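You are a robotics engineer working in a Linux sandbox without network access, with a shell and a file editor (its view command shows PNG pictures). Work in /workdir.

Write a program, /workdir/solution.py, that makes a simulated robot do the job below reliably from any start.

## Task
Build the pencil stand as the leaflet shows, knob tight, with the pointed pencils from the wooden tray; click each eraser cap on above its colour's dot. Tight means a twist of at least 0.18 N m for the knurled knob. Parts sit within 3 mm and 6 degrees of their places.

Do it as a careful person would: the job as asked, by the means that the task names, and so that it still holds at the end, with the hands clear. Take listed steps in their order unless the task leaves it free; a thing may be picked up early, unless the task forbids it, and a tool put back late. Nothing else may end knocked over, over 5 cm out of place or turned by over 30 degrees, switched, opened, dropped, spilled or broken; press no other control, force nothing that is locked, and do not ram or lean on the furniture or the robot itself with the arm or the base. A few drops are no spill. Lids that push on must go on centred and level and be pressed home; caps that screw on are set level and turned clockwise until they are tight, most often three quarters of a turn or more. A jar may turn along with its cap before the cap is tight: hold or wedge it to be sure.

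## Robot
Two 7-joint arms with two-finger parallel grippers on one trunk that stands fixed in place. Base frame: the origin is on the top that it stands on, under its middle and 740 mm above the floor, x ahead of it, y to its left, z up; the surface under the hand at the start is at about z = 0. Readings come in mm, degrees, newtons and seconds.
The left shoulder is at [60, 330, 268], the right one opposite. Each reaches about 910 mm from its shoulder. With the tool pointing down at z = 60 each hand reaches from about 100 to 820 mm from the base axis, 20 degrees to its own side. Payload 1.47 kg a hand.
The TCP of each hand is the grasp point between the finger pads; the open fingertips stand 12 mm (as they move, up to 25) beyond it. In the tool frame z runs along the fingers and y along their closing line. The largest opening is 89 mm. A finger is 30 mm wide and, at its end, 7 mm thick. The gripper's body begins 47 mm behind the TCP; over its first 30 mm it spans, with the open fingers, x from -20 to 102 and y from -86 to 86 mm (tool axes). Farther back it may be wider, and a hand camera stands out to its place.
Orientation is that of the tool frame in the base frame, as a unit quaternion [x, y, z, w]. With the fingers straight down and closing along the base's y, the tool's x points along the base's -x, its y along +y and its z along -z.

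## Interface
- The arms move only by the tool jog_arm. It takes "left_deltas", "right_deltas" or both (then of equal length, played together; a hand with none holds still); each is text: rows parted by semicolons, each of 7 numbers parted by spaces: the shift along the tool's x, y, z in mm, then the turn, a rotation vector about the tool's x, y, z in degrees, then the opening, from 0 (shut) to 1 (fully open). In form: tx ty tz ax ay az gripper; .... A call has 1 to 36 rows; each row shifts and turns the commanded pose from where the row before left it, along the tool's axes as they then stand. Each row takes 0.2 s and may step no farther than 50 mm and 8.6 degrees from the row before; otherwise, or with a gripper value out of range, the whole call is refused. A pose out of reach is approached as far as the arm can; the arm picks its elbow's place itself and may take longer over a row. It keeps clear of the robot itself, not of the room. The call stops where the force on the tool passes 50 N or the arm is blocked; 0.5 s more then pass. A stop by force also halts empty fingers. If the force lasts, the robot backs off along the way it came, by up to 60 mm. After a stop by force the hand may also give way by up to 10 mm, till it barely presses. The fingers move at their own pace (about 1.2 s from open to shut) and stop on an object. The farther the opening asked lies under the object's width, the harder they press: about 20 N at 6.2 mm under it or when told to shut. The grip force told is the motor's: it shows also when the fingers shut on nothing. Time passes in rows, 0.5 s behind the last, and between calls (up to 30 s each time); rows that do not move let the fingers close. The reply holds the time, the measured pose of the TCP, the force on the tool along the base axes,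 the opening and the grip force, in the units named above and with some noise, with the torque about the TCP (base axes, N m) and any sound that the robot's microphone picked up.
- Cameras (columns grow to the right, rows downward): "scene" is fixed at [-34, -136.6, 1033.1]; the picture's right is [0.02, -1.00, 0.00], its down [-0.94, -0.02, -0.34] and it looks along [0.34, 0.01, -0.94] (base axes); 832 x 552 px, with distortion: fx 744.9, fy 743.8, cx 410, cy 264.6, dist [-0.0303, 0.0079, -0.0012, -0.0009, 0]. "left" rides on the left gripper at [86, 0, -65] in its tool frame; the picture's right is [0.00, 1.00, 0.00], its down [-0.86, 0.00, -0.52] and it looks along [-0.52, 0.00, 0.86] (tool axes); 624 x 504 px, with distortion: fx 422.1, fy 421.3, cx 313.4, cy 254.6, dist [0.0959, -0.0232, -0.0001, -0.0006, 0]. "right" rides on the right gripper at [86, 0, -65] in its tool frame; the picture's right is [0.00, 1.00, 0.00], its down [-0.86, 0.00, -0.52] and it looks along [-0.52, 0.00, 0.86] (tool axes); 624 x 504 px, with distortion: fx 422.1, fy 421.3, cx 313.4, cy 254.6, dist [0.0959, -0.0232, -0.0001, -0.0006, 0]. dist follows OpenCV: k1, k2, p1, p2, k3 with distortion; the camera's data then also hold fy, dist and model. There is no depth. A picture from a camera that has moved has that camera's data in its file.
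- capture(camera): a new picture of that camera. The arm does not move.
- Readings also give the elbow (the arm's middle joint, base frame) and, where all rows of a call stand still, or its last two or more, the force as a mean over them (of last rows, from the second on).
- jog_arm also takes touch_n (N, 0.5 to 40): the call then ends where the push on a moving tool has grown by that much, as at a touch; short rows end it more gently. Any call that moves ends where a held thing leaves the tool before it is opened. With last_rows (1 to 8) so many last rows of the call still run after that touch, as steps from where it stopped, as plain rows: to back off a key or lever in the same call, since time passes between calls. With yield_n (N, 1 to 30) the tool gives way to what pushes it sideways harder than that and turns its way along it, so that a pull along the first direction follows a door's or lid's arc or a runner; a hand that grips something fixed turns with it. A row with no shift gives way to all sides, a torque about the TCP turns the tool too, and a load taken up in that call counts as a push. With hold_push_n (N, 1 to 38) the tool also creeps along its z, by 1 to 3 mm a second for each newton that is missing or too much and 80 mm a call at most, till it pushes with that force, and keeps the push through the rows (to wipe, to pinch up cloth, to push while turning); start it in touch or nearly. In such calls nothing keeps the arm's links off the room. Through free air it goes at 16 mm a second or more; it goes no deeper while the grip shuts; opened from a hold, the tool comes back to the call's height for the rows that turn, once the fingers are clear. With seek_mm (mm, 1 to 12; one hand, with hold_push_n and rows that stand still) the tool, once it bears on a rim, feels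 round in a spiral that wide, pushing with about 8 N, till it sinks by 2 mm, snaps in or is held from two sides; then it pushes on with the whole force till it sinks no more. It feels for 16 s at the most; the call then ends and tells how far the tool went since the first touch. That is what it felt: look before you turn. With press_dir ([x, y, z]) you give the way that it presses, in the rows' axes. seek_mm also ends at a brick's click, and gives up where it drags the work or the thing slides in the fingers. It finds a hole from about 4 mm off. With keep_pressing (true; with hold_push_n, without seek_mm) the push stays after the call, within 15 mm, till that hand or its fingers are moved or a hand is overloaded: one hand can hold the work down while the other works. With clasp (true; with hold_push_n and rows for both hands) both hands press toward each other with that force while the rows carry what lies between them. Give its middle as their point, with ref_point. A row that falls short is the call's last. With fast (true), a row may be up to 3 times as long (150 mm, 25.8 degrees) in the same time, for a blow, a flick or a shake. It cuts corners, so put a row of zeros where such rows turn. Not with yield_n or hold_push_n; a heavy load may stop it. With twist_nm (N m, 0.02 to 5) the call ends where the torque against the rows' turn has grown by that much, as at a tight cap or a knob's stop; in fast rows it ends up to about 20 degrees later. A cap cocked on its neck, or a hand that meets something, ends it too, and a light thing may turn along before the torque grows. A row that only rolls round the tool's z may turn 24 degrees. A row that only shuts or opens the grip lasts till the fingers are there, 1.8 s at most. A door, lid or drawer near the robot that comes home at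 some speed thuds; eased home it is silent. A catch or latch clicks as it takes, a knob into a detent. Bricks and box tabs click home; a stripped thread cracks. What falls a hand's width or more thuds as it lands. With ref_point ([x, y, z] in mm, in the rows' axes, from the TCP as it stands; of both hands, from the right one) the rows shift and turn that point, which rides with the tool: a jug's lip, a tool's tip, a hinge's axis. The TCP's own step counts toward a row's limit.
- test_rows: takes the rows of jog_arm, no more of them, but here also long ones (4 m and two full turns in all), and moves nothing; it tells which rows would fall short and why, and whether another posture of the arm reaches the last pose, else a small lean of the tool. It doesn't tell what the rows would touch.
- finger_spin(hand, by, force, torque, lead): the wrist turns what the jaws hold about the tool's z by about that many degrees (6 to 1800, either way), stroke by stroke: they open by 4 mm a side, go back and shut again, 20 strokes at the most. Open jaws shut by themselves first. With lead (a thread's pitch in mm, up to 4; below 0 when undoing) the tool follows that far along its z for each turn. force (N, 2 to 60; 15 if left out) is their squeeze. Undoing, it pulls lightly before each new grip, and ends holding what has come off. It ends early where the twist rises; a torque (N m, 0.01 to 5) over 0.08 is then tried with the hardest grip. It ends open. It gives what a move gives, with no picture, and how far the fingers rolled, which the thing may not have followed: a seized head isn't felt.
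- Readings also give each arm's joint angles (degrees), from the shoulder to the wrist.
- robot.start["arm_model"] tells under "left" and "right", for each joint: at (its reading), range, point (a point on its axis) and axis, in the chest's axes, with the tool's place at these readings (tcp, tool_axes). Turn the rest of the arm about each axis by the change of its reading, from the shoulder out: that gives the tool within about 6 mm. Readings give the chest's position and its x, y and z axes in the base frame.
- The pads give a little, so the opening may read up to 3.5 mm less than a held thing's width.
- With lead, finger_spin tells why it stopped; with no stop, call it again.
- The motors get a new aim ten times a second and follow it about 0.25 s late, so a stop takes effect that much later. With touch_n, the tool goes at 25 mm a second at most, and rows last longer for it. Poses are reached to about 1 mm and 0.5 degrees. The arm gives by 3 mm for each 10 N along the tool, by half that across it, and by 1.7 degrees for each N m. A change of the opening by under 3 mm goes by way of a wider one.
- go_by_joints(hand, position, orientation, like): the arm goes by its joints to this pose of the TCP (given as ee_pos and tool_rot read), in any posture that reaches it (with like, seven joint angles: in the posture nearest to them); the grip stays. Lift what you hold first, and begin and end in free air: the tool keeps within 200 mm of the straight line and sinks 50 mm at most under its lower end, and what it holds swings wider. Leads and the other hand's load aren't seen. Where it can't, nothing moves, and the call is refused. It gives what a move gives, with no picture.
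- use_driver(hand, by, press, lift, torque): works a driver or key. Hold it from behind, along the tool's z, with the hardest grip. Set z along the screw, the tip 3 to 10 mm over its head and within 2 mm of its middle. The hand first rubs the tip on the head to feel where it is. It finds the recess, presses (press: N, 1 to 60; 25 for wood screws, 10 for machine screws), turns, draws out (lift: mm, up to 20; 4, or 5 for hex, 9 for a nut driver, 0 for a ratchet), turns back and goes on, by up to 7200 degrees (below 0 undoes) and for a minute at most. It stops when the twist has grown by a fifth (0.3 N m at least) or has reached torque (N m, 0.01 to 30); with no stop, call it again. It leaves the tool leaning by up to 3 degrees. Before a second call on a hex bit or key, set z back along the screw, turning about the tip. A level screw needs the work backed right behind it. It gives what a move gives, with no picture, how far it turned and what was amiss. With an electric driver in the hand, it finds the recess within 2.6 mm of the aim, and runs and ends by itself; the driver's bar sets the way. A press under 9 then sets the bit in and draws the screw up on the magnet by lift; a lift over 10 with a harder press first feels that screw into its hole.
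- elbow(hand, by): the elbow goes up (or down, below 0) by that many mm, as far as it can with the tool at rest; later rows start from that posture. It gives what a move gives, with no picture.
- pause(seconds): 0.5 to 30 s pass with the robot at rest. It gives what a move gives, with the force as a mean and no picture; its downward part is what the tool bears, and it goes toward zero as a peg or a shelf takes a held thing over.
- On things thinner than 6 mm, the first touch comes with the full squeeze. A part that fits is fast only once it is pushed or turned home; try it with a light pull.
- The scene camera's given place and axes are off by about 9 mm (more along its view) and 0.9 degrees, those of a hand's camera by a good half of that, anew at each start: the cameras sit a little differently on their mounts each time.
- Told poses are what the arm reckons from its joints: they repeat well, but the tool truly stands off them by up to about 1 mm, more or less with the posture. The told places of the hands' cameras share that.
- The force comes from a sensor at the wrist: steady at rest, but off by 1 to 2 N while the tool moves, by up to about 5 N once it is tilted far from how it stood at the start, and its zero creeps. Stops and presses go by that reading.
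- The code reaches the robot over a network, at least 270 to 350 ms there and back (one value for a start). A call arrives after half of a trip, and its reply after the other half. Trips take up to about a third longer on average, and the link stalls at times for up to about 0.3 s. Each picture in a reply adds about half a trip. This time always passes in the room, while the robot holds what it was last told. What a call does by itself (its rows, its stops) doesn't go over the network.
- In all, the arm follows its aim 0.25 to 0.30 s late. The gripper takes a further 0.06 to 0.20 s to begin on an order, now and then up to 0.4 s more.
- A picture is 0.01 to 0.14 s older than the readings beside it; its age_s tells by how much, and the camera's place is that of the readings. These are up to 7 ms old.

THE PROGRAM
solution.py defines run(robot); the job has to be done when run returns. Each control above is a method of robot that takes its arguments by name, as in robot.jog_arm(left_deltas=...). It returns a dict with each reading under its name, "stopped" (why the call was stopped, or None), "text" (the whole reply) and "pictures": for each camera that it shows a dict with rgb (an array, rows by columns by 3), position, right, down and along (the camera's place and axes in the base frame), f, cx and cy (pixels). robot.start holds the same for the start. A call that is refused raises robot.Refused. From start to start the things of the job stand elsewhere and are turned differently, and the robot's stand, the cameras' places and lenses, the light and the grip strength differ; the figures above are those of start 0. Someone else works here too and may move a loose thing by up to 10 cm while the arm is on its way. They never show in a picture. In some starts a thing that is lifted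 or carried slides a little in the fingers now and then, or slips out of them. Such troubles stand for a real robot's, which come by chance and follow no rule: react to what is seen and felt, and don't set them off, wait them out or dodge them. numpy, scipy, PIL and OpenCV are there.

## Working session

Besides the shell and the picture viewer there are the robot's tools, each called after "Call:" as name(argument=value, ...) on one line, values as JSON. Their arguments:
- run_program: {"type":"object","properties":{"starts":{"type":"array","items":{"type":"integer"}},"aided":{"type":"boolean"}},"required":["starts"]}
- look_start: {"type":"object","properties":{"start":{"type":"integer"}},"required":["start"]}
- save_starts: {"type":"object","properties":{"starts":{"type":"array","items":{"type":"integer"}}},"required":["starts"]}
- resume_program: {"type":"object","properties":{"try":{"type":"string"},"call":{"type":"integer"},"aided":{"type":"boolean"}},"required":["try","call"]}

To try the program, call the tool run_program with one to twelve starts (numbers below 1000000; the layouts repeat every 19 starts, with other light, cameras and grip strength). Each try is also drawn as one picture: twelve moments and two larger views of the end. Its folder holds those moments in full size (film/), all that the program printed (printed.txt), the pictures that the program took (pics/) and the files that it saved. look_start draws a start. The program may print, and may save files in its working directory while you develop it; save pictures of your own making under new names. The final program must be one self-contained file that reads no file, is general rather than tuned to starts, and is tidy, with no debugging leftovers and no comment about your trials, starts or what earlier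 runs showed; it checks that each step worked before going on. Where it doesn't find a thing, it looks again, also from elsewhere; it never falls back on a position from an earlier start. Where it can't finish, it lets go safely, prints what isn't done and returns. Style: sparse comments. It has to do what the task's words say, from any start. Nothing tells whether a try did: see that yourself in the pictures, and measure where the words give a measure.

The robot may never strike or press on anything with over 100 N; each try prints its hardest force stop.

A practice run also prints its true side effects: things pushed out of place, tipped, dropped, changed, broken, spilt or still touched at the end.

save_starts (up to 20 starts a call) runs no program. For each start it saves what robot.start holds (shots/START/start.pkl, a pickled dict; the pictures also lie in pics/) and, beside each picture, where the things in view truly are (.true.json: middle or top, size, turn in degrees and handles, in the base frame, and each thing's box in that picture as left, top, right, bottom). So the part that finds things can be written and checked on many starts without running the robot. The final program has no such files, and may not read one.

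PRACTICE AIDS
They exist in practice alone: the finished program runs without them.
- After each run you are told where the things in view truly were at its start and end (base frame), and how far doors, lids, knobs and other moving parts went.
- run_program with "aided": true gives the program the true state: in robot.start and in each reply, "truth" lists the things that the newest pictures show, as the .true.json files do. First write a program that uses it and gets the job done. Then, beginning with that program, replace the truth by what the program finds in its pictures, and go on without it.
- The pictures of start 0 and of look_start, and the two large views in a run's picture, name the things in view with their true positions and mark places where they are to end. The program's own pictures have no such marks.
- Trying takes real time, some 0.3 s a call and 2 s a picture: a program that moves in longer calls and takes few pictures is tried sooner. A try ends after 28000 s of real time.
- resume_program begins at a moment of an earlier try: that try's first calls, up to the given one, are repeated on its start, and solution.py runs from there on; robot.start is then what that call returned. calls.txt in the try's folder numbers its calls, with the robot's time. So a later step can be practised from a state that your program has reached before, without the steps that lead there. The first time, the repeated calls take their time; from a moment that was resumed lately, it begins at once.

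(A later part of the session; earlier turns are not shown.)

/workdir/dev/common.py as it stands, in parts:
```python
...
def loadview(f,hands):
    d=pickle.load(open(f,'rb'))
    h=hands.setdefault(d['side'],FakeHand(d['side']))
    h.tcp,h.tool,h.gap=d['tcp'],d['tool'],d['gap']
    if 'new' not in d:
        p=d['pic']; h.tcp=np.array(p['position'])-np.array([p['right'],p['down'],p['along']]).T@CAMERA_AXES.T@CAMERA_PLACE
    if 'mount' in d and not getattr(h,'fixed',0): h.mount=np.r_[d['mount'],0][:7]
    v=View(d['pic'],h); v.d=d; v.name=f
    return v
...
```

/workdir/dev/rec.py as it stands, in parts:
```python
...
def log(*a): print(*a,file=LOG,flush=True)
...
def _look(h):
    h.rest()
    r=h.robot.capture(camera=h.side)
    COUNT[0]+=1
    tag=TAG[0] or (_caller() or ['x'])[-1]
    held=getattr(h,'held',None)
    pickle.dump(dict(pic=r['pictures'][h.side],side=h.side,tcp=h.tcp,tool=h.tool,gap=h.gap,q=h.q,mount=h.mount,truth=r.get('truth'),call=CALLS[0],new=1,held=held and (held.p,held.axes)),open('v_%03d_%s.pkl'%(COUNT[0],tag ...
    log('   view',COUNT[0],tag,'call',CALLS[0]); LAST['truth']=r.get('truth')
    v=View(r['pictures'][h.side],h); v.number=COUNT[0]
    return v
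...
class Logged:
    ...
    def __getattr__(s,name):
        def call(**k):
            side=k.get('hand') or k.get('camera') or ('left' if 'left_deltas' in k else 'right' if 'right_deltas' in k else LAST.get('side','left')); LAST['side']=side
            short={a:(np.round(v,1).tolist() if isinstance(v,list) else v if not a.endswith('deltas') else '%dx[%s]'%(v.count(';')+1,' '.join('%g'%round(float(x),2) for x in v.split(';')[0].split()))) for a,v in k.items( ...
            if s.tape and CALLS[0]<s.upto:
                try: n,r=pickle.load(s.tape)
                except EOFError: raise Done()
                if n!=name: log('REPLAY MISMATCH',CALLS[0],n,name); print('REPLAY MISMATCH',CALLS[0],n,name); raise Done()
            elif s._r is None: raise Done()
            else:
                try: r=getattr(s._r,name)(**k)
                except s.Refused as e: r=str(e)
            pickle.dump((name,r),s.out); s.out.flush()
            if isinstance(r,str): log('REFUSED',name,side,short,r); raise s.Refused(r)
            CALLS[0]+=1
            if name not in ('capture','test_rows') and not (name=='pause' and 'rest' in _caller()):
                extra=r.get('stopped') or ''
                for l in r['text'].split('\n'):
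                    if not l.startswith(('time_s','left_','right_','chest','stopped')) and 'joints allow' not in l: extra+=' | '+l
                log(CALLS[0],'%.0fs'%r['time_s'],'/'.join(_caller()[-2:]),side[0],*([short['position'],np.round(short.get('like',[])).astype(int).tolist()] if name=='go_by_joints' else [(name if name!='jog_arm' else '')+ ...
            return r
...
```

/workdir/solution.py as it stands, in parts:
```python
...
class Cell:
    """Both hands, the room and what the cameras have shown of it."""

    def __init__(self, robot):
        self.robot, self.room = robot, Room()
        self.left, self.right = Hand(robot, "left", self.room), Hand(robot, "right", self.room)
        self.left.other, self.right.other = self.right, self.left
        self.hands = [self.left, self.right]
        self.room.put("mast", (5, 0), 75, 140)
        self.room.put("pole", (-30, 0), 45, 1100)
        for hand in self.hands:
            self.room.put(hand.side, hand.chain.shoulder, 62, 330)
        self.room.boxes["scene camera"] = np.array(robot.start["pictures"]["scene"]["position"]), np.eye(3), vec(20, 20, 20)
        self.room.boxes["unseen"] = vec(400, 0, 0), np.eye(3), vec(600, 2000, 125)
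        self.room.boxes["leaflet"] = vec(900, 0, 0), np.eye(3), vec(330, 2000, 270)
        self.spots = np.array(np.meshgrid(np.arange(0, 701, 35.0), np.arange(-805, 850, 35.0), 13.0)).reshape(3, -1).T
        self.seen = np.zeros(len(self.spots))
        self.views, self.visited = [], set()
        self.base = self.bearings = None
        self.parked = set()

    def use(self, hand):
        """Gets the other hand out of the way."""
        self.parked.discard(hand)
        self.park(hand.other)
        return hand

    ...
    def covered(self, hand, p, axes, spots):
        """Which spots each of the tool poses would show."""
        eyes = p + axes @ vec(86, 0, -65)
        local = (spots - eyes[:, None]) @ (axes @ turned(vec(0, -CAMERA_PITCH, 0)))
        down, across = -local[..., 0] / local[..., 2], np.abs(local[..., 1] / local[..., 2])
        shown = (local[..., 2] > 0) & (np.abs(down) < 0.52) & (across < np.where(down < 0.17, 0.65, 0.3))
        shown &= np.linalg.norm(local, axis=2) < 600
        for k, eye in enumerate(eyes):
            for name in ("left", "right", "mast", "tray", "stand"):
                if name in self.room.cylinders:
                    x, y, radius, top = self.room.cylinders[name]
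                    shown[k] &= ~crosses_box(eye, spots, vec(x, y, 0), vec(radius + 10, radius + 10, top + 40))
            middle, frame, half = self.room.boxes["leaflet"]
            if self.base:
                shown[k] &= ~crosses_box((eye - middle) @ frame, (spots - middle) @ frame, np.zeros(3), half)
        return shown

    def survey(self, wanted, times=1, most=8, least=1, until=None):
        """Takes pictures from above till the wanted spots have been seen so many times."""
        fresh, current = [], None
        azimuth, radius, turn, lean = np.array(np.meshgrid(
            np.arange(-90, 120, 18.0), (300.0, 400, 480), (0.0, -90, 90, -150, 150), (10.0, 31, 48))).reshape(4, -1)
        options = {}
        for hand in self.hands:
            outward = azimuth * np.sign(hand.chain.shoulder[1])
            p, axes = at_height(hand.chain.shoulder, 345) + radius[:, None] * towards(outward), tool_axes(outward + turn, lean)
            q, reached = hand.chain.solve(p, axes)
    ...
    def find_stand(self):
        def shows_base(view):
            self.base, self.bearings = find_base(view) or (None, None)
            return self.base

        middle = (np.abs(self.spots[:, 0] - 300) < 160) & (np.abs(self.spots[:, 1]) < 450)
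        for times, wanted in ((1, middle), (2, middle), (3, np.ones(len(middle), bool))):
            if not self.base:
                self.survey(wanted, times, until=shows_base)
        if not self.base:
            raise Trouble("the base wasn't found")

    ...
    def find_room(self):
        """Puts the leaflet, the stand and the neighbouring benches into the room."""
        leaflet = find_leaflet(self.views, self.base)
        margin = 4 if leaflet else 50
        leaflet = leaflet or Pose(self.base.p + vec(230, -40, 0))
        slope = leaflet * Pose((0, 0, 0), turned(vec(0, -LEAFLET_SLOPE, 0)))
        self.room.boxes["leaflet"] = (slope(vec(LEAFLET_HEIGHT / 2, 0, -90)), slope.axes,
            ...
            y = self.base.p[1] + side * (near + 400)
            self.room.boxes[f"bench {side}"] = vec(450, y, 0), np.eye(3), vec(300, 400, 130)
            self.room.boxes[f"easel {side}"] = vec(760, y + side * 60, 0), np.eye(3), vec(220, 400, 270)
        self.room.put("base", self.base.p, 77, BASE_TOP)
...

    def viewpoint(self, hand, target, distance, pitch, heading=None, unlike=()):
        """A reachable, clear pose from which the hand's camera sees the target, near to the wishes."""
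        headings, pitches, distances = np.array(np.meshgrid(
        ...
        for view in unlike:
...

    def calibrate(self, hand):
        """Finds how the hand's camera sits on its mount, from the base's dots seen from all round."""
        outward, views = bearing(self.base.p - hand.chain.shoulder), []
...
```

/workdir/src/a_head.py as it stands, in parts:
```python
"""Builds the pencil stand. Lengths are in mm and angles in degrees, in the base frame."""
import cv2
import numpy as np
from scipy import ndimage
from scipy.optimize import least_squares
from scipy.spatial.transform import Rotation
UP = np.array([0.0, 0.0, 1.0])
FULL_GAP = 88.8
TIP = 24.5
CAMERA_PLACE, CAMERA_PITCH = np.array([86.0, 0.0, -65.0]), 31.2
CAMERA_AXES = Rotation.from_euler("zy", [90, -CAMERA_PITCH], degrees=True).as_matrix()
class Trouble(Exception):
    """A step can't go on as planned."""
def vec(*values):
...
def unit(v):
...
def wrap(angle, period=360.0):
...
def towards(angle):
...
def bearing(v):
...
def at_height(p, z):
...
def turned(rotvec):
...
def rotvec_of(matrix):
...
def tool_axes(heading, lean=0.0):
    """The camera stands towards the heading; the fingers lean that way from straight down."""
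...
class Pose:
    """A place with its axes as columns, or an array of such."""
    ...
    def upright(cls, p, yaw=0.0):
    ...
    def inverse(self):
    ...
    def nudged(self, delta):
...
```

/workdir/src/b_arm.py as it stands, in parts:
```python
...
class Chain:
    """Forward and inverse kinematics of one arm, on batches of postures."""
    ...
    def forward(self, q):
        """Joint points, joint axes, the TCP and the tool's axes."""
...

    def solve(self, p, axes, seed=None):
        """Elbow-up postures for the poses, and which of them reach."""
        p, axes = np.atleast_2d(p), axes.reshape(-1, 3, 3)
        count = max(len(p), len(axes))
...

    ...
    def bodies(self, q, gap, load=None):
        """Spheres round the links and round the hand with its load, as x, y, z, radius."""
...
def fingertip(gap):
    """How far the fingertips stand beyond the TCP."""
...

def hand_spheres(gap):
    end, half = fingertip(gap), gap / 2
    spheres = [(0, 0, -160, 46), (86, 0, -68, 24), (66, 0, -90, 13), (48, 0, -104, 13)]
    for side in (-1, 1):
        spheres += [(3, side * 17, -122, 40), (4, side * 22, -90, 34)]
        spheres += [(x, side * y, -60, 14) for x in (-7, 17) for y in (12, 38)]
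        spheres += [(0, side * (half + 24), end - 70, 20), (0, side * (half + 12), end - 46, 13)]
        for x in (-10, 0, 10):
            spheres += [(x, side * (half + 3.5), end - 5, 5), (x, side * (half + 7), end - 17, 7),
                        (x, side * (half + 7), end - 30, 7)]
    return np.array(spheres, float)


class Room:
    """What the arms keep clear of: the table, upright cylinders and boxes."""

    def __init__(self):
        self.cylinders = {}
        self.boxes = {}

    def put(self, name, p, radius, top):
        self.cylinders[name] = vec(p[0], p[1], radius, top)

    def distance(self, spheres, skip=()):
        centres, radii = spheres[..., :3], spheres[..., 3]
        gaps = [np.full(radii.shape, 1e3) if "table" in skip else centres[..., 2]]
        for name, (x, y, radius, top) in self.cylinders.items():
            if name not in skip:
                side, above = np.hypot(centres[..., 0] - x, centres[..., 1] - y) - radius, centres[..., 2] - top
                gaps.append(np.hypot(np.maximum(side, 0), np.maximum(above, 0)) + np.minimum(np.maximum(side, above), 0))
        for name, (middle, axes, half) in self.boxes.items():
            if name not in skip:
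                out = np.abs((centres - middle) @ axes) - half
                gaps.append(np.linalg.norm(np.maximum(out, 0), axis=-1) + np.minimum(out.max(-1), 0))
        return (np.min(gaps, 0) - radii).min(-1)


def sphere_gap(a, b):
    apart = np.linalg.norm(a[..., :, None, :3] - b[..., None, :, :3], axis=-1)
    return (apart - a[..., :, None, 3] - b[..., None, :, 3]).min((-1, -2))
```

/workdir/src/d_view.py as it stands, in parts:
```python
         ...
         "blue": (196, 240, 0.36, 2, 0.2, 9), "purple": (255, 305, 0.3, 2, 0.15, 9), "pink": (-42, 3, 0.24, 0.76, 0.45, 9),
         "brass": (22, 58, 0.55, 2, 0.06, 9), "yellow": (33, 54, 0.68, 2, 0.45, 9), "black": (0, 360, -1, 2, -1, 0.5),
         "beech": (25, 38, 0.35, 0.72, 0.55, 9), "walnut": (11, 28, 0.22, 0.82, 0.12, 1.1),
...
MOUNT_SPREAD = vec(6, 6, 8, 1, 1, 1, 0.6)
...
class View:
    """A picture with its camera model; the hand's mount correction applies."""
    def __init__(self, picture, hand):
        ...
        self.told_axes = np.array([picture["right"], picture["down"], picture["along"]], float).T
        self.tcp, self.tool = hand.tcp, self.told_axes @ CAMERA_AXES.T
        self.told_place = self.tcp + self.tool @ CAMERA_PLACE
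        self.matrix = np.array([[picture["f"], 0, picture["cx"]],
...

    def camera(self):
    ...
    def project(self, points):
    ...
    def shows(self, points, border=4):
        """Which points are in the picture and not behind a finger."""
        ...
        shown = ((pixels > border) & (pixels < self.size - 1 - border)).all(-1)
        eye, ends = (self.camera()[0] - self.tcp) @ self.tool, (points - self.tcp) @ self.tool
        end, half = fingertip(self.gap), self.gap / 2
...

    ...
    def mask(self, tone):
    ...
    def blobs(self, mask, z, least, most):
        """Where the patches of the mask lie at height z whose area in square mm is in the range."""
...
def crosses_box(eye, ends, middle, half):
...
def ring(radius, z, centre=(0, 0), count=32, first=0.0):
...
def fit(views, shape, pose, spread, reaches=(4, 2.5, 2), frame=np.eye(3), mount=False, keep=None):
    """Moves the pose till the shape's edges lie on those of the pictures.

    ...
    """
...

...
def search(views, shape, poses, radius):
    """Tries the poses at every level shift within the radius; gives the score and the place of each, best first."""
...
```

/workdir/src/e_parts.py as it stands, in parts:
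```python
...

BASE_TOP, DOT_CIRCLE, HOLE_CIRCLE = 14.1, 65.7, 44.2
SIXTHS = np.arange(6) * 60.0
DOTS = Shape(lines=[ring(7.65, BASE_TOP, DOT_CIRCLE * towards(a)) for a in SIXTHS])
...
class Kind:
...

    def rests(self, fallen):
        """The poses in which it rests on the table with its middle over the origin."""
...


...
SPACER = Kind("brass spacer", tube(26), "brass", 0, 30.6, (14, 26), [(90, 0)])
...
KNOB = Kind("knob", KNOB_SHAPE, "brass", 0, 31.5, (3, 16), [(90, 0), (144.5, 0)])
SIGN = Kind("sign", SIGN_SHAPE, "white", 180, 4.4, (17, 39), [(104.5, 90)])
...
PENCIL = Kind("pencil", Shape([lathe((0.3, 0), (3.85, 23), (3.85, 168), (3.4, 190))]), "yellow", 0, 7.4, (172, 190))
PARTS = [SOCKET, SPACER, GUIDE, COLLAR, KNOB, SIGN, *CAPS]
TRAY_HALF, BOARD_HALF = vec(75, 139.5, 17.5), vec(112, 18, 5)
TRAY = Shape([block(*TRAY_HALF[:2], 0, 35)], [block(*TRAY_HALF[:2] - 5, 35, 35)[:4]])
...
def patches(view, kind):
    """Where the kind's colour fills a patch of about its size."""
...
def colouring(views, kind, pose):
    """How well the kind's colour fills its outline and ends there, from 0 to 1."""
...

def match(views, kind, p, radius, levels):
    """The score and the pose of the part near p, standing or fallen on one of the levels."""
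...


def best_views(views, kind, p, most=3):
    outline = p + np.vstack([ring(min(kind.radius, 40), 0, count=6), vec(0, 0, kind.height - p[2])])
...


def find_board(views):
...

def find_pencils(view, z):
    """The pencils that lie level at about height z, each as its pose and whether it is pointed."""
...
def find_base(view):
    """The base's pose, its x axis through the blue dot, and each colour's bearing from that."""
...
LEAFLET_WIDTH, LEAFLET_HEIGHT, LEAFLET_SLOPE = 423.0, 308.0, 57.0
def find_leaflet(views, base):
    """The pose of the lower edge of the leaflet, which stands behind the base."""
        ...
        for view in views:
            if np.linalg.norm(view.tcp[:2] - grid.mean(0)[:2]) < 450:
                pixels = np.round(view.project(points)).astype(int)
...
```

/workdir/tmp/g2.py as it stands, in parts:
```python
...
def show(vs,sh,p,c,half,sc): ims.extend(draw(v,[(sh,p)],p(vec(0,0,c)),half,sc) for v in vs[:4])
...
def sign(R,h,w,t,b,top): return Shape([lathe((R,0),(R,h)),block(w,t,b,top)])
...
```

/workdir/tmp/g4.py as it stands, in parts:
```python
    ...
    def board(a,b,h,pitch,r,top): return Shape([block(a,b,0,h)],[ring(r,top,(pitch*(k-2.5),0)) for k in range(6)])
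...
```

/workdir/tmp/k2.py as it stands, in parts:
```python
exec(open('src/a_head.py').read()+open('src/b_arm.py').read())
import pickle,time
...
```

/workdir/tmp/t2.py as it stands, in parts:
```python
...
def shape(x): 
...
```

```bash
cd /workdir && python3 - <<'E'
def sub(f,a,b,n=1):
    s=open(f).read(); assert a in s,(f,a); open(f,'w').write(s.replace(a,b,n))
sub('src/a_head.py','from scipy import ndimage\n','')
sub('src/a_head.py','TIP = 24.5\n','')
sub('src/d_view.py','"black": (0, 360, -1, 2, -1, 0.5)','"black": (0, 360, -1, 0.52, -1, 0.5)')
s=open('src/b_arm.py').read()
i=s.index('def hand_spheres'); j=s.index('def sphere_gap')
s=s[:i]+'''def hand_spheres(gap):
    end, half = fingertip(gap), gap / 2
    spheres = [(0, 0, -160, 46), (86, 0, -68, 24), (66, 0, -90, 13), (48, 0, -104, 13)]
    for side in (-1, 1):
        spheres += [(3, side * 17, -122, 40), (4, side * 22, -90, 34)]
        spheres += [(x, side * y, -60, 14) for x in (-7, 17) for y in (12, 38)]
        spheres += [(0, side * (half + 24), end - 70, 20), (0, side * (half + 12), end - 46, 13)]
        spheres += [(x, side * (half + y), end - 1, 1) for x in (-14, 14) for y in (1, 6)]
        spheres += [(x, side * (half + 3.5), end - 3.5, 3.5) for x in (-11.5, -4, 4, 11.5)]
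        spheres += [(x, side * (half + 5), end - 11, 5) for x in (-10, 0, 10)]
        spheres += [(x, side * (half + 7), end - z, 7) for x in (-8, 8) for z in (20, 32)]
    return np.array(spheres, float)


class Room:
    """What the arms keep clear of: the table, upright cylinders and boxes."""

    def __init__(self):
        self.cylinders = {}
        self.boxes = {}

    def put(self, name, p, radius, top):
        self.cylinders[name] = vec(p[0], p[1], radius, top)

    def put_box(self, name, pose, half):
        self.boxes[name] = pose, half

    def drop(self, name):
        self.cylinders.pop(name, None)
        self.boxes.pop(name, None)

    def distance(self, spheres, skip=(), floor=None):
        """With floor, the fingers may come right down to the things that are no higher than that."""
        centres, radii = spheres[..., :3], spheres[..., 3]
        gaps = [centres[..., 2] if floor is None else np.where(radii > 8, centres[..., 2] - floor, 1e3)]
        lowest = -1 if floor is None else floor + 0.5
        for name, (x, y, radius, top) in self.cylinders.items():
            if name not in skip and top > lowest:
                side, above = np.hypot(centres[..., 0] - x, centres[..., 1] - y) - radius, centres[..., 2] - top
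                gaps.append(np.hypot(np.maximum(side, 0), np.maximum(above, 0)) + np.minimum(np.maximum(side, above), 0))
        for name, (pose, half) in self.boxes.items():
            if name not in skip and pose.p[2] + np.abs(pose.axes[2]) @ half > lowest:
                out = np.abs((centres - pose.p) @ pose.axes) - half
                gaps.append(np.linalg.norm(np.maximum(out, 0), axis=-1) + np.minimum(out.max(-1), 0))
        return (np.min(gaps, 0) - radii).min(-1)


'''+s[j:]
s=s.replace('''    def solve(self, p, axes, seed=None):
        """Elbow-up postures for the poses, and which of them reach."""
        p, axes = np.atleast_2d(p), axes.reshape(-1, 3, 3)''','''    def pose(self, q):
        return Pose(*self.forward(q)[2:])

    def solve(self, poses, seed=None):
        """Elbow-up postures for the poses, and which of them reach."""
        p, axes = poses.p.reshape(-1, 3), poses.axes.reshape(-1, 3, 3)''')
open('src/b_arm.py','w').write(s)

s=open('src/e_parts.py').read()
i=s.index('def match('); j=s.index('def best_views')
s=s[:i]+'''def match(views, kind, p, radius, levels, fallen):
    """The score and the pose of the part near p, standing or fallen on one of the levels."""
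    poses = [Pose(at_height(p, z)) * rest for z in levels for rest in kind.rests(fallen)]
    for score, pose in search(views, kind.shape, poses, radius)[:1] if poses and views else ():
        return score * colouring(views, kind, pose) * (0.9 if fallen else 1) * (1.35 if kind is SIGN else 1), pose
    return 0.0, None


'''+s[j:]
s=s.replace("def find_pencils(view, z):","def find_pencils(view, z=TRAY_TOP):").replace("TRAY_HALF, BOARD_HALF = vec(75, 139.5, 17.5), vec(112, 18, 5)","TRAY_TOP, TRAY_HALF, BOARD_HALF = 35.0, vec(75, 139.5, 17.5), vec(112, 18, 5)")
s=s.replace('''    def rests(self, fallen):''','''    def spheres(self):
        if self.radius > 50:
            return np.c_[ring(45, 7, count=16), np.full(16, 11)]
        count = int(np.ceil(self.height / 2 / self.radius))
        return np.array([(0, 0, (k + 0.5) * self.height / count, 1.25 * self.radius) for k in range(count)])

    def rests(self, fallen):''')
open('src/e_parts.py','w').write(s)
E
cat > src/c_hand.py <<'E'


# ---------------------------------------------------------------- moving

class Hand:
    """One arm with its gripper and camera. aim is the commanded pose, now the measured one."""

    def __init__(self, robot, side, room):
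        self.robot, self.side, self.room = robot, side, room
        self.chain = Chain(robot.start, side)
        self.other = self.parking = self.base = None
        self.holding = self.held = None
        self.parked = False
        self.opening = FULL_GAP
        self.mount = np.zeros(7)
        self.note(robot.start)
        self.aim = self.now

    def note(self, reply):
        self.reply = reply
        self.now = Pose(reply[self.side + "_ee_pos"], Rotation.from_quat(reply[self.side + "_tool_rot"]).as_matrix())
        self.q = np.array(reply[self.side + "_joint angles"], float)
        self.gap = reply[self.side + "_finger_gap"]
        self.force = np.array(reply[self.side + "_wrist_force"], float)
        self.torque = np.array(reply[self.side + "_wrist_torque"], float)
        return reply

    def load(self):
        if self.holding is None:
            return None
        spheres = self.holding.spheres()
        return np.c_[self.held(spheres[:, :3]), spheres[:, 3]]

    def clearance(self, q, other_q, skip=(), gap=None, load=None, floor=None):
        """The least distance to the room, and to the robot beyond a margin."""
        links, tool = self.chain.bodies(q, self.gap if gap is None else gap, load)
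        column = np.array([[*self.chain.shoulder[:2], z, 62] for z in (30, 90, 150, 210)])
        other = np.concatenate(self.other.chain.bodies(other_q, FULL_GAP), 1)
        other = other[:, other[0, :, 3] > 15]
        return np.minimum.reduce([
            self.room.distance(tool, [*skip, self.side], floor),
            self.room.distance(links[:, 2:], [self.side]) - 10,
            sphere_gap(tool, links[:, :5]) - 4,
            sphere_gap(np.concatenate([tool, links[:, 7:]], 1), column) - 4,
            sphere_gap(np.concatenate([tool, links], 1), other) - 25])

    def postures(self, poses, **options):
        """Postures for the poses, with their ease and their clearance while the other arm is parked."""
        q, reached = self.chain.solve(poses)
        ease, clear = np.where(reached, self.chain.ease(q), -99), np.full(len(q), -99.0)
        if (ease > -5).any():
            clear[ease > -5] = self.clearance(q[ease > -5], self.other.parking, **options)
        return q, ease, clear

    def route(self, goal):
        """Postures to pass on a clear way to the goal."""
        def raised(q, by):
            pose = self.chain.pose(q)[0]
            inward = unit(at_height(self.chain.shoulder - pose.p, 0))
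            for pull in (0, 40, 90, 150):
                above, reached = self.chain.solve(Pose(pose.p + by * UP + pull * inward, pose.axes), q)
                if reached[0] and self.chain.ease(above)[0] > -5:
                    return above[0]
            return q

        def worst(stops):
            path = np.vstack([np.linspace(a, b, 3 + int(np.abs(b - a).max() / 2)) for a, b in zip(stops, stops[1:])])
            tcp = self.chain.pose(path).p
            allowed = [(np.linalg.norm(tcp - tcp[i], axis=1) + np.abs(path - path[i]).max(1)) / 4 + spare[i] for i in (0, -1)]
            return (self.clearance(path, self.other.q, load=load) - np.minimum(np.minimum(*allowed) - 3, 18)).min()

        load, best = self.load(), None
        spare = self.clearance(np.array([self.q, goal]), self.other.q, load=load)
        for rise in (0, 50, 110, 180, 260):
            first, last = raised(self.q, rise), raised(goal, rise)
            middle = (first + last) / 2
            tucked = vec(middle[0], -25, 0, 100, 0, 105, middle[6])
            ways = [[last], [first], [first, last], [first, raised(middle, rise), last], [first, tucked, last]]
            for way in ways if rise else [[]]:
                margin = worst([self.q, *way, goal])
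                if margin >= 0:
                    return way
                if best is None or margin > best[0]:
                    best = margin, way
        if best[0] < -10:
            raise Trouble(f"the {self.side} arm finds no clear way")
        return best[1]

    def go(self, pose, q=None):
        """Moves by the joints, on a clear way."""
        if q is None:
            (q,), (ease,), _ = self.postures(pose)
            if ease < -4:
                raise Trouble(f"the {self.side} arm can't reach {np.round(pose.p)}")
        self.parked = False
        stops = [self.q, *self.route(q), q]
        for a, b in zip(stops, stops[1:]):
            count = int(np.ceil(max(abs(b[0] - a[0]) / 60, np.abs(b - a)[1:6].max() / 80, 0.01)))
            for i in range(1, count + 1):
                like = a + (b - a) * i / count
                if b is q and i == count:
                    self.reach(pose, like)
                elif np.abs(like - self.q).max() > 1:
                    self.reach(self.chain.pose(like)[0], like)

    def reach(self, pose, like):
        try:
            self.note(self.robot.go_by_joints(hand=self.side, position=pose.p.tolist(), like=like.tolist(),
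                                              orientation=Rotation.from_matrix(pose.axes).as_quat().tolist()))
            arrived = not self.reply["stopped"] and np.linalg.norm(self.now.p - pose.p) < 8
        except self.robot.Refused:
            way = self.chain.pose(np.linspace(self.q, like, 2 + int(np.abs(like - self.q).max() / 15)))
            arrived = all(self.slide(stop) for stop in [*way[1:-1], pose])
        self.aim = pose if arrived else self.now
        if not arrived:
            raise Trouble(f"the {self.side} arm was stopped on its way")

    def jog(self, rows, **options):
        text = "; ".join(" ".join(f"{v:.4f}" for v in [*row, self.opening / FULL_GAP]) for row in rows)
        return self.note(self.robot.jog_arm(**{self.side + "_deltas": text}, **options))

    def slide(self, pose, step=25.0, **options):
        """Moves straight; tells whether it got there without a stop."""
        shift, turn = pose.p - self.aim.p, rotvec_of(self.aim.axes.T @ pose.axes)
        count = int(np.ceil(max(np.linalg.norm(shift) / step, np.linalg.norm(turn) / 8, 1)))
        for first in range(0, count, 36):
            rows = []
            for _ in range(min(36, count - first)):
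                rows.append([*(self.aim.axes.T @ shift / count), *(turn / count)])
                self.aim = Pose(self.aim.p + shift / count, self.aim.axes @ turned(turn / count))
            if self.jog(rows, **options)["stopped"] or np.linalg.norm(self.now.p - self.aim.p) > 8:
                self.aim = self.now
                return False
        return True

    def press(self, force, rows=8, **options):
        """Pushes straight down with that force."""
        self.jog([np.zeros(6)] * rows, hold_push_n=force, press_dir=(-self.aim.axes[2]).tolist(), **options)
        self.aim = self.now

    def set_fingers(self, opening):
        self.opening = float(np.clip(opening, 0, FULL_GAP))
        self.jog([np.zeros(6)] * 2)

    def rest(self):
        self.note(self.robot.pause(seconds=0.5))

    def look(self):
        self.rest()
        return View(self.robot.capture(camera=self.side)["pictures"][self.side], self)


def viewpoints(target, distance, heading, pitch):
    """Tool poses from which the camera looks at the target, pitched that far from straight down."""
    axes = tool_axes(heading, CAMERA_PITCH - np.asarray(pitch, float))
    return Pose(target - (axes @ CAMERA_AXES[:, 2]) * np.asarray(distance, float)[..., None] - axes @ CAMERA_PLACE, axes)
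E
sed -i 's/self.tcp, self.tool = hand.tcp, self.told_axes @ CAMERA_AXES.T/self.tool = Pose(hand.now.p, self.told_axes @ CAMERA_AXES.T)/; s/self.told_place = self.tcp + self.tool @ CAMERA_PLACE/self.told_place = self.tool(CAMERA_PLACE)/; s/eye, ends = (self.camera()\[0\] - self.tcp) @ self.tool, (points - self.tcp) @ self.tool/eye, ends = self.tool.inverse()(self.camera()[0]), self.tool.inverse()(points)/' src/d_view.py
sed -i 's/view.tcp\[:2\]/view.tool.p[:2]/' src/e_parts.py
sed -i 's/tcp=h.tcp,tool=h.tool/tcp=h.now.p,tool=h.now.axes/' dev/rec.py
sed -i "s/    v=View(d\['pic'\],h)/    h.now=Pose(h.tcp,h.tool); v=View(d['pic'],h)/" dev/common.py
cat > src/g_cell.py <<'E'


# ---------------------------------------------------------------- the work cell

def grid(*ranges):
    return np.array(np.meshgrid(*ranges), float).reshape(len(ranges), -1)


class Cell:
    """Both hands, the room and what the cameras have shown of it."""

    def __init__(self, robot):
        self.robot, self.room = robot, Room()
        self.left, self.right = Hand(robot, "left", self.room), Hand(robot, "right", self.room)
        self.left.other, self.right.other = self.right, self.left
        self.hands = [self.left, self.right]
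        self.room.put("mast", (5, 0), 75, 140)
        self.room.put("pole", (-30, 0), 45, 1100)
        for hand in self.hands:
            self.room.put(hand.side, hand.chain.shoulder, 62, 330)
            outward = np.sign(hand.chain.shoulder[1]) * 100
            hand.parking = hand.chain.solve(Pose(at_height(hand.chain.shoulder, 400) + 400 * towards(outward),
                                                 tool_axes(outward)))[0][0]
        self.room.put_box("scene camera", Pose(robot.start["pictures"]["scene"]["position"]), vec(20, 20, 20))
        self.room.put_box("unseen", Pose((400, 0, 0)), vec(600, 2000, 125))
        self.room.put_box("leaflet", Pose((900, 0, 0)), vec(330, 2000, 270))
        self.spots = grid(np.arange(0, 701, 35), np.arange(-805, 850, 35), 13).T
        self.seen = np.zeros(len(self.spots))
        self.views, self.visited = [], set()
        self.base = self.bearings = self.board = self.tray = None
        self.places, self.stale, self.refuted = {}, {}, []

    def use(self, hand):
        """Gets the other hand out of the way."""
        self.park(hand.other)
        return hand

    def park(self, hand):
        if not hand.parked:
            hand.go(hand.chain.pose(hand.parking)[0], hand.parking)
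            hand.parked = True

    def covered(self, tools, spots):
        """Which spots each of the tool poses would show."""
        eyes = tools.p + tools.axes @ CAMERA_PLACE
        local = (spots - eyes[:, None]) @ (tools.axes @ CAMERA_AXES)
        across, down = np.abs(local[..., 0] / local[..., 2]), local[..., 1] / local[..., 2]
        shown = (local[..., 2] > 0) & (np.abs(down) < 0.52) & (across < np.where(down < 0.17, 0.65, 0.3))
        shown &= np.linalg.norm(local, axis=2) < 600
        screens = [(Pose((x, y, 0)), vec(radius + 8, radius + 8, top + 15))
                   for name, (x, y, radius, top) in self.room.cylinders.items() if name in ("left", "right", "mast", "discs")]
        for pose, half in screens + [self.room.boxes["leaflet"]] * (self.base is not None):
            shown &= ~crosses_box(pose.inverse()(eyes)[:, None], pose.inverse()(spots), np.zeros(3), half)
        return shown

    def survey(self, wanted, times=1, most=8, least=1, until=None):
        """Takes pictures from above till the wanted spots have been seen so many times."""
        azimuth, radius, turn, lean = grid(np.arange(-90, 120, 18), (300, 400, 480), (0, -90, 90, -150, 150), (10, 31, 48))
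        options = {}
        for hand in self.hands:
            outward = azimuth * np.sign(hand.chain.shoulder[1])
            tools = Pose(at_height(hand.chain.shoulder, 345) + radius[:, None] * towards(outward), tool_axes(outward + turn, lean))
            q, ease, clear = hand.postures(tools, gap=FULL_GAP)
            options[hand] = tools, q, self.covered(tools, self.spots) & ((ease > 5) & (clear > 22))[:, None]
        for _ in range(most):
            need = wanted * (self.seen < times)
            gains = {hand: (shown @ need.astype(float)) * (1 - np.abs(q - hand.q).max(1) / 900) * (0.6 if hand.parked else 1)
                     for hand, (_, q, shown) in options.items()}
            for hand, k in self.visited:
                gains[hand][k] = 0
            hand = max(self.hands, key=lambda hand: gains[hand].max())
            k = gains[hand].argmax()
            if gains[hand][k] < least:
                break
            tool, q, shown = (value[k] for value in options[hand])
            self.visited.add((hand, k))
            self.use(hand).go(tool, q)
            if hand.gap < 80:
                hand.set_fingers(FULL_GAP)
            self.views.append(hand.look())
            self.seen += shown
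            if until and until(self.views[-1]):
                return True
        return False

    def viewpoint(self, hand, target, distance, pitch, heading=None, unlike=()):
        """A reachable, clear pose from which the hand's camera sees the target, near to the wishes."""
        headings, pitches, distances = grid(np.arange(0, 360, 15), pitch + vec(0, -14, 14), distance * vec(1, 1.3))
        tools = viewpoints(target, distances, headings, pitches)
        q, ease, clear = hand.postures(tools, load=hand.load())
        cost = np.abs(q - hand.q).max(1) / 6 if heading is None else np.abs(wrap(headings - heading)) / 2
        cost += np.abs(pitches - pitch) + 100 * (distances / distance - 1) - np.minimum(ease, 15) - np.minimum(clear, 25)
        for tool in unlike:
            cost += np.maximum(70 - np.abs(wrap(headings - bearing(tool.axes[:, 1]) - 90)), 0)
        cost[~self.covered(tools, target[None])[:, 0]] += 150
        cost[(ease < 0) | (clear < 8)] = np.inf
        k = cost.argmin()
        if not np.isfinite(cost[k]):
            raise Trouble(f"the {hand.side} camera can't be aimed at {np.round(target)}")
        return tools[k], q[k]

    def look_at(self, hand, target, distance, pitch, **wishes):
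        self.use(hand).go(*self.viewpoint(hand, target, distance, pitch, **wishes))
        return hand.look()

    def find_stand(self):
        def shows_base(view):
            self.base, self.bearings = find_base(view) or (None, None)
            return self.base

        middle = (np.abs(self.spots[:, 0] - 300) < 160) & (np.abs(self.spots[:, 1]) < 450)
        searches = (middle, 1), (middle, 2), (np.ones(len(middle), bool), 3)
        if not any(self.survey(wanted, times, until=shows_base) for wanted, times in searches):
            raise Trouble("the base wasn't found")

    def kit_spots(self, beyond=0):
        aside = self.spots[:, 1] - self.base.p[1]
        behind = (self.spots[:, 0] > self.base.p[0] + 290) & (np.abs(aside + 30) < 170)
        tray = (aside < -230) & (np.abs(self.spots[:, 0] - 300) > 190 + beyond)
        return (aside > -440 - beyond) & (aside < 480 + beyond) & ~behind & ~tray

    def furnish(self):
        """Puts the leaflet, the stand and the neighbouring benches into the room."""
        leaflet = find_leaflet(self.views, self.base)
        margin = 50 if not leaflet else 2 if self.left.base or self.right.base else 12
        slope = (leaflet or Pose(self.base.p + vec(230, -30, 0))) * Pose((0, 0, 0), turned(vec(0, -LEAFLET_SLOPE, 0)))
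        half = vec(LEAFLET_HEIGHT / 2, LEAFLET_WIDTH / 2, 90)
        self.room.put_box("leaflet", slope * Pose(half * (1, 0, -1)), half + margin)
        for side, near in ((1, 560), (-1, 680)):
            y = self.base.p[1] + side * (near + 400)
            self.room.put_box(f"bench {side}", Pose((450, y, 0)), vec(300, 400, 130))
            self.room.put_box(f"easel {side}", Pose((760, y + side * 60, 0)), vec(220, 400, 270))
        self.room.put("base", self.base.p, 77, BASE_TOP)
        self.room.put("post", self.base.p, 12, STUD_TOP)
        self.room.put_box("unseen", Pose((400, 0, 0)), vec(600, 2000, 42))

    def calibrate(self, hand):
        """Finds how the hand's camera sits on its mount, from the base's dots seen from all round."""
        outward, views, dots = bearing(self.base.p - hand.chain.shoulder), [], []
        for turn, pitch, distance in ((-140, 31, 235), (-70, 3, 250), (0, 50, 240), (70, 24, 300), (140, 38, 235)):
            with suppress(Trouble):
                views.append(self.look_at(hand, self.base.p + 15 * UP, distance, pitch, heading=outward + turn))
        for view in views:
            for colour, angle in self.bearings.items():
                place = self.base(DOT_CIRCLE * towards(angle) + BASE_TOP * UP)
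                dots += [(view, angle, view.project(p)) for p in view.blobs(view.mask(colour), BASE_TOP, 110, 300)
                         if np.linalg.norm(p - place) < 35]
        self.views += views
        if len(dots) < 12:
            return

        def placed(x):
            hand.mount = x[:7].copy()
            return self.base.nudged(vec(x[7], x[8], -self.base.p[2], 0, 0, x[9]))

        def residuals(x):
            base = placed(x)
            misses = [view.project(base(DOT_CIRCLE * towards(angle) + BASE_TOP * UP)) - pixel for view, angle, pixel in dots]
            return np.r_[np.concatenate(misses), x[:7] / MOUNT_SPREAD]

        rough = placed(least_squares(residuals, np.zeros(10), loss="soft_l1").x)
        base, support = fit(views, DOTS, rough, (10, 10, 0, 0, 0, 3), mount=True)
        note("calibrated", hand.side, hand.mount, base.p, base.yaw, support)
        if support > 0.4:
            self.base = hand.base = base
        for view in self.views:
            view.layers.clear()

    def explore(self):
        self.find_stand()
        for least in (12, 8):
            self.survey(self.kit_spots(), most=4, least=least)
            self.furnish()
        for hand in sorted(self.hands, key=lambda hand: hand.parked):
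            self.calibrate(hand)
        self.furnish()
        self.board = find_board(self.views)
        if self.board:
            self.room.put_box("board", self.board.raised(5), BOARD_HALF)
            for k in range(6):
                self.room.put(f"peg {k}", self.board(vec(36.3 * (k - 2.5), 0, 0)), 2.8, 18)
        self.spot_tray(self.views)
        for kind in PARTS:
            self.spot(kind, 0.45)

    def spot_tray(self, views):
        """Finds the tray by the row of pencils in it."""
        for view in sorted(views, key=lambda view: -view.mask("yellow").sum())[:4]:
            pencils = [pose for pose, *_ in find_pencils(view)]
            if len(pencils) >= 3:
                way = np.median([pose.axes[:, 2] for pose in pencils], 0)
                row = Pose.upright(at_height(np.mean([PENCIL.middle(pose) for pose in pencils], 0), 0), bearing(way))
                near = [view for view in views if view.shows(row.p)]
                tries = [row * Pose((0, y, 0)) for y in np.arange(-80, 81, 16)]
                score, pose = search(near, TRAY, tries, 8)[0]
                note("tray", len(pencils), score, pose.p, pose.yaw)
                if score > 0.3:
                    self.tray = fit(near, TRAY, pose, (3, 3, 0, 0, 0, 2))[0]
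                    self.room.put_box("tray", self.tray.raised(TRAY_TOP / 2), TRAY_HALF)
                    self.room.put_box("pencils", self.tray.raised(TRAY_TOP), vec(97, 117, 4))
                    return True
        return False

    def levels(self, p):
        """The heights on which a small part near p may rest."""
        levels = [0.0]
        if self.board and (np.abs(self.board.inverse()(p)) < BOARD_HALF + 10)[:2].all():
            levels.append(10.0)
        if np.linalg.norm((p - self.base.p)[:2]) < 85:
            levels.append(BASE_TOP)
        return levels

    def put(self, kind, pose):
        self.places[kind] = pose
        if kind.radius > 50:
            self.room.put(kind.name, pose.p, kind.radius, pose.p[2] + 14)
            self.room.put(kind.name + " hub", pose.p, 17, pose.p[2] + kind.height)
        elif kind is SIGN or pose.tilt > 20:
            self.room.put_box(kind.name, pose * Pose(UP * kind.height / 2), np.ptp(kind.shape.vertices, axis=0) / 2)
        else:
            self.room.put(kind.name, pose.p, kind.radius, pose.p[2] + kind.height)

    def remove(self, kind):
        self.places.pop(kind, None)
        self.room.drop(kind.name)
        self.room.drop(kind.name + " hub")

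    def recognise(self, views, kind, p, radius, fallen):
        """As match, but none where the other brass part fits better."""
        score, pose = match(views, kind, p, radius, self.levels(p) if kind.radius < 50 else [0.0], fallen)
        rival = {SPACER: KNOB, KNOB: SPACER}.get(kind)
        if rival and score > 0.3 and max(match(views, rival, p, radius, self.levels(p), way)[0] for way in {False, fallen}) > score:
            return 0.0, None
        return score, pose

    def spot(self, kind, least, newest=None):
        """Looks for the part in the pictures that still hold for it."""
        views, spots = self.views[self.stale.get(kind, 0):], []
        free = ["unseen", "base", "discs", "board", "bench 1", "bench -1", *[f"peg {k}" for k in range(6)]]
        free += [part.name + end for part in PARTS for end in ("", " hub")]
        for p in [p for view in ([newest] if newest else views) for p in patches(view, kind)]:
            wrong = sum(part is kind and np.linalg.norm((p - place)[:2]) < 20 for part, place in self.refuted)
            if (wrong < 2 and all(np.linalg.norm(p - known) > 9 for known in spots) and -40 < p[0] < 760
                    and abs(p[1] - self.base.p[1]) < 620 and self.room.distance(np.r_[p, 0][None], free) > -4):
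                spots.append(p)
        best = 0.0, None
        for fallen in (False, True):
            for p in spots if best[0] < 0.65 else ():
                near = best_views(views, kind, p)
                score, pose = self.recognise(near, kind, p, 10, fallen)
                score *= (0.9 if len(near) < 2 else 1) * (0.7 if p[1] - self.base.p[1] > 470 else 1)
                best = (score, pose) if score > best[0] else best
        note("spot", kind.name, len(spots), best[0], best[1] and (kind.middle(best[1]), best[1].tilt))
        if best[0] > least:
            self.put(kind, best[1])
        return best[0] > least

    def lose(self, kind, p):
        """Forgets where the part was, and all pictures of it so far."""
        self.remove(kind)
        self.stale[kind] = len(self.views)
        self.refuted.append((kind, p))
        self.seen[:] = 0
        self.visited.clear()

    def locate(self, kind):
        """The part's pose; if that isn't known it is looked for, first near its last place."""
        last = [p for part, p in self.refuted if part is kind][-1:]
        nearby = [(np.linalg.norm((self.spots - p)[:, :2], axis=1) < 170, 1, 0.55) for p in last]
        for wanted, times, least in [*nearby, (self.kit_spots(), 1, 0.55), (self.kit_spots(120), 2, 0.42)]:
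            if kind not in self.places:
                self.survey(wanted, times, until=lambda view: self.spot(kind, least, view)) or self.spot(kind, least - 0.1)
        if kind not in self.places:
            raise Trouble(f"the {kind.name} wasn't found")
        return self.places[kind]
E
sed -i 's/^import cv2$/from contextlib import suppress\n\nimport cv2/' src/a_head.py
sed -i 's/^BASE_TOP, DOT_CIRCLE, HOLE_CIRCLE = 14.1, 65.7, 44.2/BASE_TOP, STUD_TOP, DOT_CIRCLE, HOLE_CIRCLE = 14.1, 124.0, 65.7, 44.2/' src/e_parts.py
cat >> dev/rec.py <<'E'
def note(*a): log('  #',*[round(float(v),2) if isinstance(v,(float,np.floating)) else v for v in a])
E
echo "def note(*a): print('  #',*[round(float(v),2) if isinstance(v,(float,np.floating)) else v for v in a])" >> dev/common.py
cat > tmp/f2.py <<'E'
exec(open('/workdir/dev/common.py').read())
for s in map(int,sys.argv[1:]):
    run=f'runs/007_start{s}'; hands={}; vs=[loadview(f,hands) for f in sorted(glob.glob(run+'/v_*_sv.pkl')+glob.glob(run+'/v_*_tray.pkl'))]
    T=pickle.load(open(run+'/truth.pkl','rb'))
    for sd,m in T['mounts'].items(): hands[sd].mount=m
    pen=np.array([t['centre'] for t in T['truth'] if 'pointed' in t['name']])
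    for v in vs:
        t=time.time(); ps=find_pencils(v)
        if ps: print(s,v.name[-13:],len(ps),'%.1fs'%(time.time()-t),' '.join('%s%.0f(%.1f,%.1f)%s'%('P' if pt else 'b',L,max(w),min(w),('%.0f'%np.linalg.norm(pen-PENCIL.middle(p),axis=1).min())+('' if p.axes[0,2]>0 else 'REV')) for p,pt,L,w in sorted(ps,key=lambda e:-e[0].p[1])))
E
python3 tmp/f2.py 2 7 10 12 18
```

```text
2 /v_001_sv.pkl 6 0.2s P148(0.4,-0.2)2 P147(0.3,-0.3)1 P148(0.4,-0.3)0 b170(0.0,-0.3)35 P148(0.4,-0.3)2 P148(0.4,-0.3)1
2 /v_002_sv.pkl 1 0.3s P150(0.5,-0.2)1
2 /v_006_sv.pkl 6 0.3s P149(0.3,-0.2)3 P148(0.2,-0.2)3 P147(0.2,-0.2)3 b172(0.0,-0.2)34 P150(0.4,-0.2)2 P150(0.3,-0.2)2
2 _041_tray.pkl 6 0.2s b140(-0.2,-0.5)7REV P150(0.2,-0.2)2 P150(0.3,-0.2)2 b174(0.0,-0.2)35 P150(0.4,-0.2)2 P150(0.3,-0.2)2
2 _042_tray.pkl 7 0.2s P151(0.5,-0.4)2 P151(0.5,-0.2)2 b174(0.0,-0.2)34 P152(0.3,-0.2)2 P152(0.3,-0.2)2 b174(0.0,-0.2)35 P152(0.4,-0.2)2
7 /v_003_sv.pkl 7 0.3s P148(0.4,-0.3)2 P148(0.3,-0.3)2 b168(0.0,-0.3)35 P147(0.3,-0.3)2 P148(0.4,-0.3)1 b152(0.0,-0.3)33 P144(0.4,-0.3)1
7 /v_007_sv.pkl 8 0.3s b144(0.1,-0.4)1 P146(0.3,-0.3)2 b168(0.0,-0.3)37 P148(0.4,-0.3)2 P146(0.4,-0.3)2 b170(0.0,-0.3)36 P150(0.4,-0.3)2 P150(0.4,-0.3)1
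7 _042_tray.pkl 8 0.2s P150(0.4,-0.3)1 P151(0.3,-0.2)1 b174(0.0,-0.2)36 P151(0.3,-0.2)1 P151(0.3,-0.2)1 b173(0.0,-0.2)35 P149(0.2,-0.2)2 P150(0.2,-0.2)2
7 _043_tray.pkl 8 0.2s P151(0.4,-0.2)2 P152(0.3,-0.2)2 b174(0.0,-0.2)36 P151(0.3,-0.2)1 P151(0.3,-0.2)2 b174(0.0,-0.2)35 P151(0.3,-0.2)1 P151(0.3,-0.2)2
10 /v_002_sv.pkl 8 0.3s P149(0.5,-0.3)1 P150(0.5,-0.3)1 b172(0.0,-0.3)35 P150(0.4,-0.3)2 P150(0.4,-0.3)2 P150(0.5,-0.3)1 P150(0.5,-0.3)2 P150(0.4,-0.3)2
10 /v_005_sv.pkl 4 0.3s P148(0.3,-0.3)2 b172(0.0,-0.2)34 P150(0.4,-0.2)2 P150(0.3,-0.2)2
10 _042_tray.pkl 7 0.2s P150(0.5,-0.3)2 P150(0.4,-0.3)2 b177(0.0,-0.2)34 P150(0.3,-0.2)2 b137(-0.2,-0.6)10REV P150(0.3,-0.2)2 P149(0.2,-0.2)3
10 _043_tray.pkl 8 0.2s P148(0.5,-0.3)2 P150(0.4,-0.3)1 b174(0.0,-0.3)34 P150(0.5,-0.3)2 P148(0.3,-0.4)2 b158(0.0,0.0)37 P148(0.4,-0.4)2 P150(0.4,-0.4)2
12 /v_001_sv.pkl 5 0.2s P150(0.5,-0.1)1 P150(0.4,-0.1)0 b170(0.0,-0.3)35 b168(0.0,-0.3)33 P148(0.5,-0.3)2
12 /v_002_sv.pkl 4 0.3s P150(0.4,-0.2)3 P150(0.2,-0.2)3 b172(0.0,-0.2)33 P150(0.2,-0.2)3
12 _041_tray.pkl 4 0.2s P149(0.2,-0.2)3 b144(0.0,-0.2)31 P150(0.4,-0.2)3 P150(0.3,-0.2)3
12 _042_tray.pkl 9 0.2s P150(0.4,-0.2)2 P150(0.5,-0.2)2 b173(0.0,-0.3)34 P150(0.3,-0.3)1 P151(0.4,-0.2)2 b174(0.0,-0.2)34 P150(0.4,-0.3)2 P150(0.4,-0.2)2 b154(0.0,-0.0)111REV
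18 /v_002_sv.pkl 6 0.2s P144(0.3,-0.3)2 b143(0.1,-0.3)3 P146(0.4,-0.3)2 b170(0.0,-0.4)35 P148(0.5,-0.3)2 P148(0.4,-0.3)1
18 _039_tray.pkl 6 0.2s P150(0.5,-0.2)3 P150(0.3,-0.2)3 b172(0.0,-0.3)33 P150(0.4,-0.2)3 P149(0.3,-0.2)4 b173(0.0,-0.2)34
18 _040_tray.pkl 8 0.2s P150(0.5,-0.4)1 P149(0.4,-0.4)2 b168(0.0,-0.4)33 P144(0.2,-0.4)3 P146(0.3,-0.4)3 b172(0.0,-0.4)35 P150(0.5,-0.4)2 P150(0.5,-0.4)1
```

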